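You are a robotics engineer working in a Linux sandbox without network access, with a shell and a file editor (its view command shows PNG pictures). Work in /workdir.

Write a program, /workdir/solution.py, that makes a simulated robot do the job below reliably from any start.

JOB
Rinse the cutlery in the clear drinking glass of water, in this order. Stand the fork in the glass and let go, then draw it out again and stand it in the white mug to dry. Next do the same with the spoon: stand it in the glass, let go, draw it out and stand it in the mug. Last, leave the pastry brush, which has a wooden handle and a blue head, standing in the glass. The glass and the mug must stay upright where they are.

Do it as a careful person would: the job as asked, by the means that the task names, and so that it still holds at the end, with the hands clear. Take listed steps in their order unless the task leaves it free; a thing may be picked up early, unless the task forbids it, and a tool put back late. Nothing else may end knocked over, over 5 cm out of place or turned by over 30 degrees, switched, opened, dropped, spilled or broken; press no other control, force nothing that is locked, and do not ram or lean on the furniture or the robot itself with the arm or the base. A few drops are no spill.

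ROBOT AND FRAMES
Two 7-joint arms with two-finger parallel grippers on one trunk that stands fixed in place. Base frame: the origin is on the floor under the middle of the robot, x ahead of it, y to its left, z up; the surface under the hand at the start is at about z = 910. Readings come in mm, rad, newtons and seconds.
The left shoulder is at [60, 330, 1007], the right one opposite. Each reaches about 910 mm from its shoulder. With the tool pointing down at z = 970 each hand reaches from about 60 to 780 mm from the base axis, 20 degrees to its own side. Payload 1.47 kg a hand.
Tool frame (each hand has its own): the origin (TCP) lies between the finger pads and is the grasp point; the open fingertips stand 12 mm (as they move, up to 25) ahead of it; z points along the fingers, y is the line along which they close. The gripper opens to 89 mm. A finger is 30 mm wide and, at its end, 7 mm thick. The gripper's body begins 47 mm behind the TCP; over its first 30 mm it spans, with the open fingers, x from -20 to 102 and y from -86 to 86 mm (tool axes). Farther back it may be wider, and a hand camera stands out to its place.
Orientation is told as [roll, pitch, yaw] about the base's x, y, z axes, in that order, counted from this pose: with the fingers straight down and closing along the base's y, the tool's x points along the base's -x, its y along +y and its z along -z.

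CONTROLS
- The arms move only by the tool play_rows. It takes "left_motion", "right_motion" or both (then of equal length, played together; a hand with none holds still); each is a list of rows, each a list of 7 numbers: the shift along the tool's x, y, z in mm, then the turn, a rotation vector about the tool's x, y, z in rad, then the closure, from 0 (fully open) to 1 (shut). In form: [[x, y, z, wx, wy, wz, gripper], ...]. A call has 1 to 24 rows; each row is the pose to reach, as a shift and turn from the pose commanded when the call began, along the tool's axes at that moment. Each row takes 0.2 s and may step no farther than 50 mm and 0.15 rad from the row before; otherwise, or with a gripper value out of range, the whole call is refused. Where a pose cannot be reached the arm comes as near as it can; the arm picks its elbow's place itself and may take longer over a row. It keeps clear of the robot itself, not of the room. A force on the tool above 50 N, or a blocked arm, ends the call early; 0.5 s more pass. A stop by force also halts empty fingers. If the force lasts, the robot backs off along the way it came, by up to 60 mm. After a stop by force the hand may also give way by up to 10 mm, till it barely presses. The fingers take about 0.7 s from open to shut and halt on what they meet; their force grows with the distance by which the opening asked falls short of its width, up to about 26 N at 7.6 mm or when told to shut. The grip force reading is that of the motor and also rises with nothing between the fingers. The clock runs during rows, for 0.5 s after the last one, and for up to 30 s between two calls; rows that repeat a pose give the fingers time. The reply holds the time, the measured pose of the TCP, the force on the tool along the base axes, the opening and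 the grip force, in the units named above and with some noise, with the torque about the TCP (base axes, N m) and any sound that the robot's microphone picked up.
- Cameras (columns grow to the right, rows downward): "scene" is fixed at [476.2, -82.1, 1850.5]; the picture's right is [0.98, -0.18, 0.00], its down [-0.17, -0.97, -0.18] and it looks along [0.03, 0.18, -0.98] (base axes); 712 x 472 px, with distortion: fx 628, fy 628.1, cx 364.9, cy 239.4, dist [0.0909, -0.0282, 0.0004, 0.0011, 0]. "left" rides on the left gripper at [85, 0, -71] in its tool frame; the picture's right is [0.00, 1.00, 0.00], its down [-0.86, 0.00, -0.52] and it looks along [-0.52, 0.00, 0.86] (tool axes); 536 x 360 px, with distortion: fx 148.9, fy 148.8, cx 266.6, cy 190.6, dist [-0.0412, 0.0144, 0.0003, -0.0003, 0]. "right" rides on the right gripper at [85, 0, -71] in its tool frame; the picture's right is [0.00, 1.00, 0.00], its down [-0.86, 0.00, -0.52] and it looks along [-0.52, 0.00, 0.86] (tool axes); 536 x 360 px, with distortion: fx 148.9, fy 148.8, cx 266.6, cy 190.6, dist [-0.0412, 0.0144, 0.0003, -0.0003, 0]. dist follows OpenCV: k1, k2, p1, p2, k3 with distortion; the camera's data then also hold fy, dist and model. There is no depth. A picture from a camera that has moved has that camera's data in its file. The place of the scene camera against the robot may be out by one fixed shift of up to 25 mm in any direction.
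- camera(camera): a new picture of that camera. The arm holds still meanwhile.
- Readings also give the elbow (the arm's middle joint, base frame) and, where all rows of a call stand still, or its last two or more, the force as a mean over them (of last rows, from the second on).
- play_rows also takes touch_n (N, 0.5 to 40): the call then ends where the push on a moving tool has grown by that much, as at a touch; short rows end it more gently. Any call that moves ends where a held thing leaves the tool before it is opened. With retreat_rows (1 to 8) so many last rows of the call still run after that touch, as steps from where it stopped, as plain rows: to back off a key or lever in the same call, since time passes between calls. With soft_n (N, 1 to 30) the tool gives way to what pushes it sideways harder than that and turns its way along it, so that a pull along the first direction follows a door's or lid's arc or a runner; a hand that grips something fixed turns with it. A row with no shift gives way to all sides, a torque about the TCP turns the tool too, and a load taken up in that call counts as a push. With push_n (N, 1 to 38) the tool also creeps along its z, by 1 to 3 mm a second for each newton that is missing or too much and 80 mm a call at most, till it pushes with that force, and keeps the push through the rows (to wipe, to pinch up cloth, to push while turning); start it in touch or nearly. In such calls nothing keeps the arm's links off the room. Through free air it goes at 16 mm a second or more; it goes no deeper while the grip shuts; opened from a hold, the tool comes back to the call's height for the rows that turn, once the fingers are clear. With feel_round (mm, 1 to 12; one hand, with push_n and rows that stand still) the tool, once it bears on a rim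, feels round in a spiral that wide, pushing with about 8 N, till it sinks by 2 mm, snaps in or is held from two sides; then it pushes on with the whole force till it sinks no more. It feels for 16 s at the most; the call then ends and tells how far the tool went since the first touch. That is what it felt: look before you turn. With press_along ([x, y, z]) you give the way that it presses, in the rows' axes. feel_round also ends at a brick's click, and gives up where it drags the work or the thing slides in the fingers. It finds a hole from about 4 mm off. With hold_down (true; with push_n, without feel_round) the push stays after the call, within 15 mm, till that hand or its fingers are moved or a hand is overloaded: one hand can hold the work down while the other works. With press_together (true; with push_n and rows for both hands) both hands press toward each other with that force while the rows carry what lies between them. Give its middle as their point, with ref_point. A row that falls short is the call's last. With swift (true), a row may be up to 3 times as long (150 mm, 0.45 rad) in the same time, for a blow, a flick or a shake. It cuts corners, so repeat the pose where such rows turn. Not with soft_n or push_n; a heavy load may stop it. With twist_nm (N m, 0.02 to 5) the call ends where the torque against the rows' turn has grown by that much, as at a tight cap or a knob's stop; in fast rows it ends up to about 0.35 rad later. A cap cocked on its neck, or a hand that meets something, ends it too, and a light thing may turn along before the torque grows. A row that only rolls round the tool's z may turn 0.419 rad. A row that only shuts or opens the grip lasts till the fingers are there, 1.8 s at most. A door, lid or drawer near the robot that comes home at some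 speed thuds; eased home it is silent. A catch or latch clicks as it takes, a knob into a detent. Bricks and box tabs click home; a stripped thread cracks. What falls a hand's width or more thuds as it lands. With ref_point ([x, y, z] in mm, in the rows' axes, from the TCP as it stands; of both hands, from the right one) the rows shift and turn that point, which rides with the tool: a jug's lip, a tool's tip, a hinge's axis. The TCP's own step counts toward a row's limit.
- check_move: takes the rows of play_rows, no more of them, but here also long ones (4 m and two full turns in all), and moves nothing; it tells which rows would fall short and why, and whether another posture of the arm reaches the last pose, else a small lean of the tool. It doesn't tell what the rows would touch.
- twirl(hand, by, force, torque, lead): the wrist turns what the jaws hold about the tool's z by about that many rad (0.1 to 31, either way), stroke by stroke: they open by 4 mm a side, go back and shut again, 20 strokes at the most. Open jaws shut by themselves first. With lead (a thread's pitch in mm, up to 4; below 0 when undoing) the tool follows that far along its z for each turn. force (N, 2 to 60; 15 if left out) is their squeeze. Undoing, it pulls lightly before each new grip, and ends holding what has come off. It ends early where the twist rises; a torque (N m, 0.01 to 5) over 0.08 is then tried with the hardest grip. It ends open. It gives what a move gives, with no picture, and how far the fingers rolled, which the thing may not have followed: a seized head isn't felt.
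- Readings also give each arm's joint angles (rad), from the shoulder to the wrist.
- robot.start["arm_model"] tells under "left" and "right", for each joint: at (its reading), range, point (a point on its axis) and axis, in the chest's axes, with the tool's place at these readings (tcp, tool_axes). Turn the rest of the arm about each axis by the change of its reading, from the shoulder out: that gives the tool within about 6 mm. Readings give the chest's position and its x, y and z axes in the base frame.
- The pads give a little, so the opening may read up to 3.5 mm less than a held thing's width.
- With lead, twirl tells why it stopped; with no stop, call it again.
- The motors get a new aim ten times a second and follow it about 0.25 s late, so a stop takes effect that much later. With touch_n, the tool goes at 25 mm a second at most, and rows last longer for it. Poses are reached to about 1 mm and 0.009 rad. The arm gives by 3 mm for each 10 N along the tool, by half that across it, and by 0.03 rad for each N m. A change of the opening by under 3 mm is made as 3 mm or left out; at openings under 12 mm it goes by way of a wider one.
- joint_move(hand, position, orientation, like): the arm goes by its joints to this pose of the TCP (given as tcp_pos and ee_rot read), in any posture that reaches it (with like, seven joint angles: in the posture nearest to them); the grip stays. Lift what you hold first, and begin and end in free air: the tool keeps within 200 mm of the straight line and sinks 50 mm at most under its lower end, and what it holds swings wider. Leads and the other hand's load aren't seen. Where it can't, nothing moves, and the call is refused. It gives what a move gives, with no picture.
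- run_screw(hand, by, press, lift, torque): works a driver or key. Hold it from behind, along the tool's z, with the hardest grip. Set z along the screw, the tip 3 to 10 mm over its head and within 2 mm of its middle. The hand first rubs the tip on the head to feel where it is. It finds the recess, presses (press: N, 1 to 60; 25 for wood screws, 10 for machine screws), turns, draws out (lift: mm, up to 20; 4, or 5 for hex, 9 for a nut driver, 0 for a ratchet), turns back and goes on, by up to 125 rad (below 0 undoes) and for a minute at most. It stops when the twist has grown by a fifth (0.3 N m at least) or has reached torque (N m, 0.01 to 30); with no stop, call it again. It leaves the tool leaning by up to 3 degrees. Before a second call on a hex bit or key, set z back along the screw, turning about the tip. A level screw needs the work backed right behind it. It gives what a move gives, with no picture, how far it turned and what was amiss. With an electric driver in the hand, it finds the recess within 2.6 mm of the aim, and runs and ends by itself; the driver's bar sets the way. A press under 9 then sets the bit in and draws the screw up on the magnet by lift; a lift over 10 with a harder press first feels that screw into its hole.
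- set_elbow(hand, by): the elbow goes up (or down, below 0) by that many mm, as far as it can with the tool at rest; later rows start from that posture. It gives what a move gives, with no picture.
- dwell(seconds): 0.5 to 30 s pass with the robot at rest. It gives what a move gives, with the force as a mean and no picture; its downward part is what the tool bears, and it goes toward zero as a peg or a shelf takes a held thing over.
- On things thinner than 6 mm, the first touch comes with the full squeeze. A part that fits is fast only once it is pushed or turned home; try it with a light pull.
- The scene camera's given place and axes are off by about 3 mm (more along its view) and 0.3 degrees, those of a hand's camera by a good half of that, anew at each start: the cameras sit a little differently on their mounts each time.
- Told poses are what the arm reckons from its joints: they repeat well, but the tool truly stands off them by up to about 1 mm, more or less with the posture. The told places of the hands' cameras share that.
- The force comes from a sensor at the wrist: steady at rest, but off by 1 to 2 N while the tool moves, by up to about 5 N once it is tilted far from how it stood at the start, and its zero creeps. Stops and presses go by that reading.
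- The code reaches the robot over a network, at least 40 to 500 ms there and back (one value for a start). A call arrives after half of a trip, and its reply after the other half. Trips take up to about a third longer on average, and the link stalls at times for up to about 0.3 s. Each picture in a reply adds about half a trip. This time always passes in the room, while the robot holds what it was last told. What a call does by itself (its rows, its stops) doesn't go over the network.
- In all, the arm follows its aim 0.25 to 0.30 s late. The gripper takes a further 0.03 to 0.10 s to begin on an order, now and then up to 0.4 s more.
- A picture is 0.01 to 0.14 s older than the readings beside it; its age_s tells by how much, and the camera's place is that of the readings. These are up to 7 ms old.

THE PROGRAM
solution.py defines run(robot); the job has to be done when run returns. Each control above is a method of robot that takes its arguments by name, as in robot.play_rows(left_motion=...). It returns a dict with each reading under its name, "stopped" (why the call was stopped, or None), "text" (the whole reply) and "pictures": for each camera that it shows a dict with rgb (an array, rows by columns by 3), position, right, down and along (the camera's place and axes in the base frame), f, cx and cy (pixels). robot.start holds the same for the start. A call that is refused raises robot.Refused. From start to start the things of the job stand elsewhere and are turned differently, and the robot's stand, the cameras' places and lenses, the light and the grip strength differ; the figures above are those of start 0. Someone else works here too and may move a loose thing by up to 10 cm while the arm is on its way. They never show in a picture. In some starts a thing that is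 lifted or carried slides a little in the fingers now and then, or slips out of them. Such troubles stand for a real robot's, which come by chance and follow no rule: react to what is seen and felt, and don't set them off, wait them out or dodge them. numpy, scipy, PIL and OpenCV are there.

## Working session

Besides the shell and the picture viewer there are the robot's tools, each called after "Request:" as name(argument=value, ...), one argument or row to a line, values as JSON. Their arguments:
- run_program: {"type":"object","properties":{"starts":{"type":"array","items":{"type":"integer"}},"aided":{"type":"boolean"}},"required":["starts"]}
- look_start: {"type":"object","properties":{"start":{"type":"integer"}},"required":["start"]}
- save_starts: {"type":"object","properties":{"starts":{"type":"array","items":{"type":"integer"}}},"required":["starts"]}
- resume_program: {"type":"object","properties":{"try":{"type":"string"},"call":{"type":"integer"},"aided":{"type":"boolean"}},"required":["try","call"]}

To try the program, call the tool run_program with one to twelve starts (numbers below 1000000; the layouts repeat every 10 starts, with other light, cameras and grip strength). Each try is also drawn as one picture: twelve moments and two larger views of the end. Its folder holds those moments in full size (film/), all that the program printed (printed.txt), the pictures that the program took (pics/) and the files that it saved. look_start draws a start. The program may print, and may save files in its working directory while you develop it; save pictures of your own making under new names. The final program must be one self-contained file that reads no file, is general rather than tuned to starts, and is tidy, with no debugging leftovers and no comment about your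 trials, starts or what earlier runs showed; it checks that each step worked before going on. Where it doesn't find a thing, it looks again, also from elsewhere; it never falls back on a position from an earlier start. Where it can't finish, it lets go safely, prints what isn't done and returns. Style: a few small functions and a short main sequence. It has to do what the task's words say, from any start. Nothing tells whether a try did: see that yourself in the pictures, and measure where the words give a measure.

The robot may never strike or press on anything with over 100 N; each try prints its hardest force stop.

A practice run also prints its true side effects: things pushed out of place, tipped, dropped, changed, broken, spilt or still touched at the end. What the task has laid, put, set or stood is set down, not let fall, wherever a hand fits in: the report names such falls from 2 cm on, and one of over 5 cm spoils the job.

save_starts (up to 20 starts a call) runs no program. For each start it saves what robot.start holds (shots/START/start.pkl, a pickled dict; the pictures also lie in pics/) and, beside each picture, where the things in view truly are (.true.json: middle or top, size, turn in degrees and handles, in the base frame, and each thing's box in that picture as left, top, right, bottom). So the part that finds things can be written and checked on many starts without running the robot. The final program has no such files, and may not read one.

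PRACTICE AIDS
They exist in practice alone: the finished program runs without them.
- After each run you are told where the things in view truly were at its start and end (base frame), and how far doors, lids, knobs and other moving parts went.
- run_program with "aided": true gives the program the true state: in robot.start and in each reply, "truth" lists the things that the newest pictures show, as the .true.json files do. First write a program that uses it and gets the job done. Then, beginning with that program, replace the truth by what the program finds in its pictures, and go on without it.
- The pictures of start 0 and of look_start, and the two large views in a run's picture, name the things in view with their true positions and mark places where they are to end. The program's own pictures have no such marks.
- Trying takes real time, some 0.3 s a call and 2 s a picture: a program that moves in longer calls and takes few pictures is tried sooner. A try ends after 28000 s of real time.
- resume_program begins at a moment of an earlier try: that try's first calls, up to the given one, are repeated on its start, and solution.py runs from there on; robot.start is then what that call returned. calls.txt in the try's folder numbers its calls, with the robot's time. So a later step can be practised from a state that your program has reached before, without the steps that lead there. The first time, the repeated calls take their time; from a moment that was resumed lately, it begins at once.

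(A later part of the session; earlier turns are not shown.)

```bash
cd /workdir/dev; cat ed.py data.py t20.py t21.py t23.py v7.py v1.py; ls /workdir; ls /workdir/*/ | head -60
```

```text
def sub(f,a,b,n=1):
    s=open(f).read(); assert s.count(a)>=1,(f,a); open(f,'w').write(s.replace(a,b) if n==0 else s.replace(a,b,n))
def block(f,a,b,new):
    s=open(f).read(); i=s.index(a); j=s.index(b,i) if b else len(s); open(f,'w').write(s[:i]+new+s[j:])
import pickle,glob,numpy as np,cv2
from common import *
np.set_printoptions(suppress=True,precision=2,linewidth=170)
M={}; exec(open('/workdir/dev/core.py').read(),M); globals().update({k:v for k,v in M.items() if not k.startswith('__')})
def logs(pat='006_start*'):
    for d in sorted(glob.glob('/workdir/runs/'+pat)):
        yield d.split('/')[-1], pickle.load(open(d+'/log.pkl','rb'))
def true_pose(o, near):
    c = [shift(*o['centre']) @ turn('ZYX', o['yaw'], s * t, r) @ shift(z=-o['size'][2] / 2) for s in (1, -1) for t, r in ((o['tilt'], 0), (180 - o['tilt'], 180))]
    return min(c, key=lambda p: gap(p, near)[1])
def tile(ims,nc,name='/tmp/s.png'):
    h=max(i.shape[0] for i in ims); w=max(i.shape[1] for i in ims)
    ims=[np.pad(i,((0,h-i.shape[0]),(0,w-i.shape[1]),(0,0))) for i in ims]
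    while len(ims)%nc: ims.append(ims[0]*0)
    cv2.imwrite(name,np.vstack([np.hstack(ims[i:i+nc]) for i in range(0,len(ims),nc)])[...,::-1])
def draw(pic,items,scale=2,box=None):
    v=View(pic); im=cv2.resize(pic['rgb'],None,fx=scale,fy=scale,interpolation=cv2.INTER_CUBIC)
    for th,pose,col in items:
        o=th.outline(place(inverse(pose),v.eye[None])[0]); o=o[o[:,6]>0] if hasattr(th,'spine') else o[:60]
        for p in v.pixels(pose[None],o[:,:3])[0]: cv2.circle(im,(int((p.real+.5)*scale),int((p.imag+.5)*scale)),0 if scale<3 else 1,col,-1)
    return im if box is None else im[box[1]*scale:box[3]*scale,box[0]*scale:box[2]*scale]
from data import *
import sys,multiprocessing as mp
cv2.setNumThreads(1)
def vw(l): return View(l['picture'],l['arms'])
S=[]
for name,L in logs(sys.argv[1]):
    for n,l in enumerate(L):
        for c in l['calls']:
            if c[0]=='hold' and c[1] in l['fresh']:
                T=true_pose(l['truth'][c[1]],c[4]@c[5]); H=inverse(c[4])@T
                if abs(H[1,1])<.95: continue
                s=vw(l).since(vw(L[c[2]])); s.slope=s.grey=None
                u={u.name:u for u in make_utensils()}[c[1]]; p=s.pixels(T[None],u.spine)[0]
                vis=cv2.remap(s.maps[0],p.real[None].astype('f'),p.imag[None].astype('f'),1)[0,:,6].mean()
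                s.lens={k:v for k,v in s.lens.items() if k!='rgb'}; s.maps={0:s.maps[0].astype(np.float16)}
                hold=shift(H[0, 3], 0, H[2, 3]) @ turn("YX", -np.degrees(np.arctan2(H[2, 0], H[0, 0])), 0 if H[1, 1] > 0 else 180)
                S.append((name[-2:],n,c[1],s,c[3],c[4],hold,T,vis))
def fit(u,view,tool,hold,pull):
    pads = tool @ shift(*-hold[:3, 3]) @ hold
    def posed(along, across, swivel):
        return pads @ shifts(along, 0, across) @ turns("Y", swivel) @ inverse(pads) @ tool @ hold
    return search(u.outline, [view], posed, (M['SPAN'], 12, 40), (5, 4, 2), pull=pull)[0]
base=dict(B0=5,B1=35,SPINE=3,BEYOND=3,HID=.25,PULL=0.1,SPAN=65)
def one(a):
    i,var=a; M.update(base); M.update(var); name,n,un,s,side,tool,hold,T,vis=S[i]; u={u.name:u for u in make_utensils()}[un]
    s=copy.copy(s); s.maps={0:np.float32(s.maps[0])}; d=(0,1,-1)[i%3]
    ends=u.spine[[5,-1]]; g,P=fit(u,s,tool,turn('Y',12*d)@hold@shift(10*d),M['PULL']); e=(place(P,ends)-place(T,ends))@T[:3,:3]
    eye=place(inverse(T),s.eye[None])[0]
    return np.r_[g,e[1,0],e[:,2],vis,eye/np.linalg.norm(eye),np.linalg.norm(eye)]
with mp.Pool(2) as pool:
  for var in eval(sys.argv[2]):
    R=np.array(pool.map(one,[(i,var) for i in range(len(S))])); print(var)
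    for side in('right','left'):
        k=np.array([s[4]==side and s[8]>.45 for s in S]); E=np.abs(R[k,1:4])
        print('  ',side,k.sum(),'bias',R[k,1].mean().round(1),'med',np.median(E,0).round(1),'p90',np.quantile(E,.9,0).round(1),'max',E.max(0).round(0),'grade',np.quantile(R[k,0],[0,.1,.5]))
    if len(sys.argv)>3:
        for s,r in zip(S,R):
            if abs(r[1])>8 or np.abs(r[2:4]).max()>6 or r[0]<.3: print('    ',*s[:3],s[4],'%.2f'%r[0],r[1:4].round(0),'vis %.2f'%r[4],r[5:8].round(1),r[8].round(0))
from data import *
import sys
def vw(l): return View(l['picture'],l['arms'])
U={u.name:u for u in make_utensils()}; V={v.name:v for v in make_vessels()}
def fit(u,view,centre,pose,span):
    axis, foot = shift(*centre), pose @ shift(*u.spine[-1])
    def posed(swing, tilt):
        return axis @ turns("Z", swing) @ inverse(axis) @ foot @ turns("Y", tilt) @ inverse(foot) @ pose
    return search(u.handle_outline, [view], posed, (span, 4), (3, 2), pull=0.02)[0]
for name,L in logs(sys.argv[1]):
    for n,l in enumerate(L):
        for c in l['calls']:
            if c[0]=='standing':
                u=U[c[1]]; v=vw(l); s=v if c[2] is None else v.since(vw(L[c[2]]))
                ves=V[c[3]]; ves.pose=shift(*c[4],910); set_standing(u,ves,*stance(c[5]))
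                g,P=fit(u,s,c[4],u.pose,c[6]); h=stance(u.pose)[0]
                A=[]
                for d in (90,180,270):
                    A.append(fit(u,s,c[4],shift(*c[4])@turn('Z',d)@shift(*-c[4])@u.pose,35)[0])
                print(name[-2:],n,u.name,c[3],'since' if c[2] is not None else 'plain','%.2f'%g,'swing %.0f'%((stance(P)[0]-h+180)%360-180),'absent',np.array(A))
from data import *
import sys
def vw(l): return View(l['picture'],l['arms'])
V={v.name:v for v in make_vessels()}
def tv(l,n):
    k={'glass':'tumbler','mug':'mug'}[n]; t=l['truth']
    return np.array(t[k+'_top']['top'][:2]) if k+'_top' in t else np.array(t[k]['centre'][:2]) if n=='glass' and k in t else None
R=[]
for name,L in logs(sys.argv[1]):
    for n,l in enumerate(L):
        for c in l['calls']:
            if c[0]=='find' and c[1] in V and len(c[2])==2 and l['step']=='stand':
                ves=V[c[1]]; t=tv(L[c[2][1]],c[1])
                if t is None: continue
                row=[]
                for k in sorted(c[2],key=lambda k:L[k]['camera']!='right'):
                    v=vw(L[k]); f=fits_on_counter(ves,[v],t,125,8); d=np.array([np.linalg.norm(p[:2,3]-t) for g,p in f])
                    near=fits_on_counter(ves,[v],t,14,2)[0]; e=near[1][:2,3]-t; w=t-v.eye[:2]; rise=np.degrees(np.arctan2(v.eye[2]-1003,np.linalg.norm(w))); w/=np.linalg.norm(w)
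                    row+=[near[0],max([g for (g,p),x in zip(f,d) if x>15]+[0]),e@w,e@[-w[1],w[0]],*e,rise]
                R.append((name[-2:],n,c[1],*row))
pickle.dump(R,open('/tmp/R.pkl','wb'))
for name in V:
    A=np.array([r[3:] for r in R if r[2]==name]); print(name,len(A))
    for lab,B in (('helper',A[:,:7]),('own',A[:,7:])):
        print(' ',lab,'grade',np.quantile(B[:,0],[0,.05,.25,.5]),'false',np.quantile(B[:,1],[.5,.95,1]),'margin min',(B[:,0]-B[:,1]).min().round(2))
        B=B[B[:,0]>.5]; print('     n',len(B),'along',B[:,2].mean().round(1),B[:,2].std().round(1),'side',B[:,3].mean().round(1),B[:,3].std().round(1),'max',np.abs(B[:,2:4]).max(0))
    B=A[(A[:,7]>.5)]; m=(B[:,4:6]+B[:,11:13])/2; print('  mean of both rms',np.sqrt((m**2).sum(1).mean()).round(1),'helper rms',np.sqrt((B[:,4:6]**2).sum(1).mean()).round(1),'own',np.sqrt((B[:,11:13]**2).sum(1).mean()).round(1))
print([(r[:3],round(r[3],2),round(r[4],2)) for r in R if r[3]<.52])
from data import *
import sys
def vw(l): return View(l['picture'],l['arms'])
U={u.name:u for u in make_utensils()}
ims=[]
for spec in sys.argv[2:]:
  st,ns=spec.split(':'); L=pickle.load(open('/workdir/runs/%s_start%s/log.pkl'%(sys.argv[1],st),'rb'))
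  for n in map(int,ns.split(',')):
    l=L[n]
    for c in l['calls']:
        if c[0]=='hold':
            u=U[c[1]]; v=vw(l); T=true_pose(l['truth'][c[1]],c[4]@c[5]); s=v.since(vw(L[c[2]]))
            p=v.pixels(T[None],u.spine[[48 if c[3]=='left' else 25]])[0,0]; r=40 if c[3]=='left' else 65; k=160/r
            x0=int(np.clip(p.real-r,0,536-2*r)); y0=int(np.clip(p.imag-r,0,360-2*r))
            cr=lambda a:cv2.resize(a[y0:y0+2*r,x0:x0+2*r],(320,320),interpolation=cv2.INTER_CUBIC)
            a=cr(l['picture']['rgb']); a=np.uint8(np.clip(a*(140/np.median(a)),0,255))
            m=s.maps[0]; d=cr(np.uint8(np.clip(np.dstack([np.hypot(m[...,0],m[...,1]),m[...,5].clip(0),.5*(1-m[...,6])])*255,0,255)))
            o=u.outline(place(inverse(T),v.eye[None])[0]); o=o[o[:,6]>0]
            for p in v.pixels(T[None],o[::2,:3])[0]:
                for im,col in((a,(255,0,0)),(d,(255,255,255))): cv2.circle(im,(int((p.real-x0+.5)*k),int((p.imag-y0+.5)*k)),1,col,-1)
            cv2.putText(a,st+' %d'%n,(3,14),0,.5,(255,255,0),1)
            ims+=[a,d]
tile(ims[:30],6)
from data import *
import sys
def vw(l): return View(l['picture'],l['arms'])
U={u.name:u for u in make_utensils()}
ims=[]
for spec in sys.argv[2:]:
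  st,ns=spec.split(':'); L=pickle.load(open('/workdir/runs/%s_start%s/log.pkl'%(sys.argv[1],st),'rb'))
  for n in map(int,ns.split(',')):
    l=L[n]
    for c in l['calls']:
        if c[0] in('hold','standing'):
            u=U[c[1]]; v=vw(l)
            pose=c[4]@c[5] if c[0]=='hold' else c[5]
            s=v.since(vw(L[c[2]])) if c[2] is not None else v
            p=v.pixels(pose[None],u.spine[[30 if c[0]=='hold' else 18]])[0,0]
            x0=int(np.clip(p.real-80,0,536-160)); y0=int(np.clip(p.imag-80,0,360-160))
            cr=lambda a:cv2.resize(a[y0:y0+160,x0:x0+160],None,fx=2,fy=2,interpolation=cv2.INTER_CUBIC)
            a=cr(l['picture']['rgb']); a=np.uint8(np.clip(a*(140/np.median(a)),0,255))
            m=s.maps[0]; d=cr(np.uint8(np.clip(np.dstack([np.hypot(m[...,0],m[...,1]),m[...,5].clip(0),.5*(1-m[...,6])])*255,0,255)))
            if c[1] in l['truth']:
                for p in v.pixels(true_pose(l['truth'][c[1]],pose)[None],u.spine[[0,15,30,45,59]])[0]: cv2.circle(d,(int((p.real-x0+.5)*2),int((p.imag-y0+.5)*2)),2,(255,255,255),-1)
            cv2.putText(a,st+' %d'%n,(3,14),0,.5,(255,255,0),1)
            ims+=[a,d]
tile(ims[:30],6)
dev
pics
runs
shots
solution.py
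start0
/workdir/dev/:
a1.py
a2.py
a3.py
build.sh
common.py
core.py
crop.py
data.py
e1.py
e2.py
e3.py
ed.py
fake.py
heads.py
lib.py
old
ov.py
ov2.py
p1_geom.py
p2_kin.py
p3_things.py
p3b_view.py
p3c_fit.py
p4_arm.py
p5_aided.py
p5_see.py
p6_job.py
p7_test.py
p9_dev.py
rims.py
shape.py
shape2.py
sheet.py
t1.py
t10.py
t11.py
t12.py
t13.py
t2.py
t20.py
t21.py
t22.py
t23.py
t3.py
t4.py
t5.py
t6.py
t7.py
t8.py
t9.py
v0.py
v1.py
v2.py
v3.py
v4.py
v5.py
v6.py
v7.py
```

```bash
cd /workdir/runs; sed -n 1,60p 014_start45/debug.txt | cut -c1-170; echo; grep -n "spoon\|take\|TROUBLE" 014_start46/debug.txt | cut -c1-200 | head -50
```

```text
seek ['', 'glass'] call 0 t 0
    go left 0 of 2 [ 310.  330. 1190.] q [-0.3 -1.  -0.   2.2  0.3  1.5 -0.8] calls 4 cpu 0.0
    go right 0 of 2 [ 310. -330. 1190.] q [-0.3 -1.  -0.   2.2  0.3  1.5 -0.8] calls 7 cpu 0.3
    find glass [0] 330 True grade 0.63 rivals [0.26] [757.  -4.] err [-2.  4.] cpu 0.3
seek ['', 'mug'] call 12 t 16
    find mug [1] 330 True grade 0.90 rivals [0.13] [626.  44.] err [-1.  4.] cpu 0.3
seek ['', 'fork'] call 13 t 16
    find fork [2] 330 True grade 0.64 rivals [0.47, 0.39] [610. 223.] err (array([1., 5.]), 0) cpu 4.6
seek ['', 'spoon'] call 14 t 16
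    find spoon [3] 330 True grade 0.51 rivals [0.46, 0.41] [410. 218.] err (array([ 1., -4.]), 1) cpu 4.8
seek ['', 'pastry brush'] call 15 t 16
    find pastry brush [4] 330 True grade 0.89 rivals [0.44, 0.37] [435.   7.] err (array([-1.,  3.]), 0) cpu 3.8
pick ['', 'fork'] call 16 t 16
    go right 53 of 150 [ 567.  185. 1054.] q [0.8 0.6 0.  1.1 0.  1.1 0.3] calls 8 cpu 0.5
    find glass [5] 28 False grade 0.12 rivals []  err  cpu 0.0
    find mug [5] 28 True grade 0.59 rivals [0.09] [627.  35.] err [-0. -5.] cpu 0.1
    find fork [5] 125 True grade 0.53 rivals [0.41, 0.35] [612. 218.] err (array([ 1., -0.]), 1) cpu 0.8
    touch right {'step': 0.8, 'touch': 3} left [0.7 0.4 9.4] [0.9 0.4 1.1]
    take right 0.0 [ 1.4 -0.2  2.3]
  TROUBLE the right hand missed the fork call 29
pick ['', 'fork'] call 31 t 57
    go right 53 of 150 [ 570.  180. 1054.] q [0.8 0.6 0.  1.1 0.  1.1 0.3] calls 1 cpu 0.2
    find glass [6] 28 False grade 0.14 rivals []  err  cpu 0.0
    find mug [6] 28 True grade 0.57 rivals [0.18] [626.  35.] err [-1. -5.] cpu 0.1
    find fork [6] 125 False grade 0.43 rivals []  err  cpu 0.7
  TROUBLE the fork is not where it was call 34
seek ['', 'fork'] call 34 t 60
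    go right 0 of 2 [ 310. -330. 1190.] q [-0.3 -1.  -0.   2.2  0.3  1.5 -0.8] calls 8 cpu 0.3
    go left 10 of 20 [ 526.  192. 1167.] q [ 0.3 -0.5 -0.1  2.4  0.5  0.4 -0.6] calls 3 cpu 0.0
    find fork [7] 330 False grade 0.43 rivals []  err  cpu 4.7
    go left 1 of 2 [ 310.  330. 1190.] q [-0.3 -0.9 -0.   2.2  0.4  1.6 -1.1] calls 3 cpu 0.0
    go right 15 of 20 [ 390. -169. 1218.] q [-0.4 -0.7  0.3  2.1  0.8  1.5 -1.1] calls 1 cpu 0.0
    find fork [8] 330 True grade 0.48 rivals [0.35, 0.44] [315. 338.] err (array([143., 211.]), 67) cpu 4.0
pick ['', 'fork'] call 51 t 84
    NO ROUTE right
    NO ROUTE right
    NO ROUTE right
    NO ROUTE right
    NO ROUTE right
    go right 140 of 150 [ 310.  225. 1054.] q [1.1 0.2 0.  1.7 0.1 0.9 2.6] calls 5 cpu 0.2
    find glass [9] 28 False grade 0.00 rivals []  err  cpu 0.1
    find mug [9] 28 False grade 0.00 rivals []  err  cpu 0.0
    find fork [9] 125 False grade 0.34 rivals []  err  cpu 0.8
  TROUBLE the fork is not where it was call 58
seek ['', 'fork'] call 58 t 99
    go right 0 of 2 [ 310. -330. 1190.] q [-0.3 -1.  -0.   2.2  0.3  1.5 -0.8] calls 7 cpu 0.3
    go left 15 of 20 [ 390.  299. 1218.] q [-0.3 -0.6 -0.   2.1  0.6  1.6 -1.4] calls 1 cpu 0.0
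    find fork [10] 330 False grade 0.47 rivals [0.6, 0.6, 0.45]  err  cpu 3.7
    go left 0 of 2 [ 310.  330. 1190.] q [-0.3 -1.  -0.   2.2  0.3  1.5 -0.8] calls 2 cpu 0.0
    go right 11 of 20 [ 561. -150. 1218.] q [ 0.3 -0.3  0.   1.9  0.2  0.9 -0.3] calls 5 cpu 0.4
    find fork [11] 330 False grade 0.43 rivals [0.36, 0.45]  err  cpu 4.3
    go right 0 of 2 [ 310. -330. 1190.] q [-0.3 -1.  -0.   2.2  0.3  1.5 -0.8] calls 4 cpu 0.3
    find fork [12] 330 True grade 0.62 rivals [0.51, 0.38] [538. 221.] err (array([2., 5.]), 0) cpu 4.4
pick ['', 'fork'] call 80 t 137
    go right 79 of 150 [ 509.  205. 1053.] q [ 0.9  0.6 -0.   1.1 -0.1  1.1  0.5] calls 7 cpu 0.5
    find glass [13] 28 False grade 0.08 rivals []  err  cpu 0.1
    find mug [13] 28 True grade 0.53 rivals [0.23] [625.  40.] err [-2. -0.] cpu 0.1
    find fork [13] 125 True grade 0.49 rivals [0.43, 0.31] [539. 217.] err (array([-0.,  1.]), 0) cpu 0.8
    touch right {'step': 0.8, 'touch': 3} left [-0.4  1.   6.1] [0.  0.2 0.9]
    take right 7.6 [0.5 0.4 2.3]

9:seek ['', 'spoon'] call 13 t 14
10:    find spoon [3] 330 True grade 0.63 rivals [0.49, 0.4] [366. 172.] err (array([ 4., -6.]), 0) cpu 4.4
19:    take right 8.4 [-0.2  0.3  1.2]
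25:    take left 10.8 [-2.4 -3.  -2.8]
33:  TROUBLE the glass is not where it was call 74
46:  TROUBLE the glass is not where it was call 113
56:    take left 11.1 [-2.  -3.2 -1.7]
67:pick ['', 'spoon'] call 162 t 268
72:    find spoon [30] 125 True grade 0.46 rivals [0.37, 0.32] [366. 169.] err (array([ 1., -5.]), -2) cpu 0.8
74:    take right 7.5 [0.1 0.3 1.1]
78:    hold right spoon 32 grade 0.31 eye [-142. -120.   12.] change [[-26.0, 44.0], [-49.0, -54.0]] err [[-19.0, 11.0, -51.0], [-38.0, -7.0, 16.0]] prior err [[33.0, 14.0, -52.0], [-58.0, -30.0, 83.0
80:    take left 3.6 [ 0.4 -2.4 -1.4]
84:    hold left spoon 34 grade 0.31 eye [ -67. -177.  -18.] change [[-39.0, -2.0], [-39.0, -25.0]] err [[-71.0, -14.0, -13.0], [-76.0, 28.0, -12.0]] prior err [[-35.0, -1.0, -8.0], [-47.0, 58.0, 7.0]
86:  TROUBLE the glass is not where it was call 211
94:  TROUBLE the spoon slipped out call 233
95:seek ['', 'spoon'] call 235 t 388
97:    find spoon [38] 330 True grade 0.58 rivals [0.43, 0.39] [534.  56.] err (array([ 9., -2.]), 1) cpu 4.2
98:pick ['', 'spoon'] call 239 t 393
102:    find spoon [39] 125 True grade 0.44 rivals [0.32, 0.32] [528.  52.] err (array([ 1., -5.]), 5) cpu 0.8
104:    take right 7.5 [ 0.3 -0.5  2.3]
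108:    hold right spoon 41 grade 0.52 eye [-195. -120.   53.] change [[26.0, -2.0], [27.0, -5.0]] err [[26.0, 1.0, -2.0], [27.0, 4.0, -5.0]] prior err [[0.0, 0.0, 0.0], [0.0, 4.0, 0.0]]
110:    take left 11.7 [-1.6 -3.  -2. ]
114:    hold left spoon 43 grade 0.51 eye [ -85. -178.  -21.] change [[-23.0, 0.0], [-23.0, 6.0]] err [[3.0, 1.0, 0.0], [3.0, 5.0, 3.0]] prior err [[26.0, 2.0, -0.0], [26.0, 6.0, -3.0]]
116:  TROUBLE the glass is not where it was call 283
125:    hold left spoon 47 grade 0.50 eye [-110. -177.   -4.] change [[-0.0, 1.0], [-0.0, -1.0]] err [[2.0, 1.0, 2.0], [2.0, 5.0, 2.0]] prior err [[3.0, 1.0, 0.0], [3.0, 5.0, 3.0]]
127:  TROUBLE the glass is not where it was call 313
140:    hold left spoon 52 grade 0.21 eye [-209. -133.  -43.] change [[0.0, 0.0], [0.0, 0.0]] err [[3.0, -1.0, 3.0], [3.0, 2.0, 6.0]] prior err [[3.0, -1.0, 3.0], [3.0, 2.0, 6.0]]
141:  TROUBLE the spoon does not show well in the left hand call 351
145:    hold left spoon 54 grade 0.24 eye [-243. -132.  -24.] change [[32.0, -6.0], [30.0, 8.0]] err [[35.0, -1.0, -3.0], [33.0, 2.0, 13.0]] prior err [[3.0, -1.0, 2.0], [3.0, 2.0, 5.0]]
147:  TROUBLE the spoon has slid in the fingers call 362
152:    hold left spoon 57 grade 0.20 eye [-196. -146.    0.] change [[-12.0, -2.0], [-12.0, -4.0]] err [[23.0, -0.0, -6.0], [22.0, 3.0, 8.0]] prior err [[35.0, -0.0, -3.0], [33.0, 4.0, 13.0]]
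154:  TROUBLE the spoon did not come down on the floor of the glass call 378
158:    hold left spoon 60 grade 0.18 eye [-176. -178.    3.] change [[-14.0, -4.0], [-13.0, -17.0]] err [[10.0, -1.0, -8.0], [10.0, 3.0, -5.0]] prior err [[24.0, -1.0, -3.0], [22.0, 4.0, 13.0]]
163:    standing spoon 64 20 grade 0.44 heading 0 -> 10 err (array([[-2., -0., -2.]]), -1)
164:draw_out ['left', 'spoon'] call 406 t 653
166:    take left 12.0 [-2.2 -2.4 -0.7]
174:    hold left spoon 67 grade 0.37 eye [-118. -191.   23.] change [[19.0, 1.0], [19.0, -11.0]] err [[17.0, 2.0, 1.0], [17.0, 3.0, 1.0]] prior err [[-1.0, 2.0, -2.0], [-2.0, 3.0, 10.0]]
176:  TROUBLE the mug is not where it was call 454
195:    hold left spoon 75 grade 0.40 eye [ -96. -178.    3.] change [[-14.0, -5.0], [-15.0, 4.0]] err [[7.0, 3.0, -0.0], [7.0, 3.0, -0.0]] prior err [[21.0, 3.0, 5.0], [22.0, 3.0, -5.0]]
197:  TROUBLE the mug is not where it was call 516
211:    hold left spoon 80 grade 0.45 eye [-117. -167.  -16.] change [[-0.0, -1.0], [-0.0, -7.0]] err [[8.0, 2.0, 0.0], [8.0, 3.0, 1.0]] prior err [[8.0, 2.0, 1.0], [8.0, 3.0, 8.0]]
213:  TROUBLE the mug is not where it was call 556
224:    hold left spoon 85 grade 0.36 eye [-104. -192.   26.] change [[5.0, -2.0], [6.0, -17.0]] err [[15.0, 1.0, 1.0], [15.0, 2.0, 1.0]] prior err [[9.0, 1.0, 2.0], [8.0, 3.0, 18.0]]
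226:  TROUBLE the mug is not where it was call 599
234:    hold left spoon 89 grade 0.34 eye [-126. -158.   37.] change [[-7.0, -5.0], [-7.0, -5.0]] err [[11.0, 1.0, -0.0], [11.0, 2.0, -1.0]] prior err [[18.0, 1.0, 5.0], [18.0, 2.0, 5.0]]
236:  TROUBLE the mug is not where it was call 629
254:    hold left spoon 96 grade 0.39 eye [ -99. -193.    8.] change [[2.0, -1.0], [2.0, -10.0]] err [[15.0, 3.0, 0.0], [15.0, 3.0, 1.0]] prior err [[14.0, 3.0, 1.0], [13.0, 3.0, 11.0]]
256:  TROUBLE the mug is not where it was call 695
264:    hold left spoon 100 grade 0.42 eye [-105. -167.  -36.] change [[-9.0, -1.0], [-9.0, -0.0]] err [[6.0, 2.0, -0.0], [6.0, 3.0, 1.0]] prior err [[15.0, 2.0, 0.0], [15.0, 3.0, 1.0]]
266:  TROUBLE the mug is not where it was call 727
```

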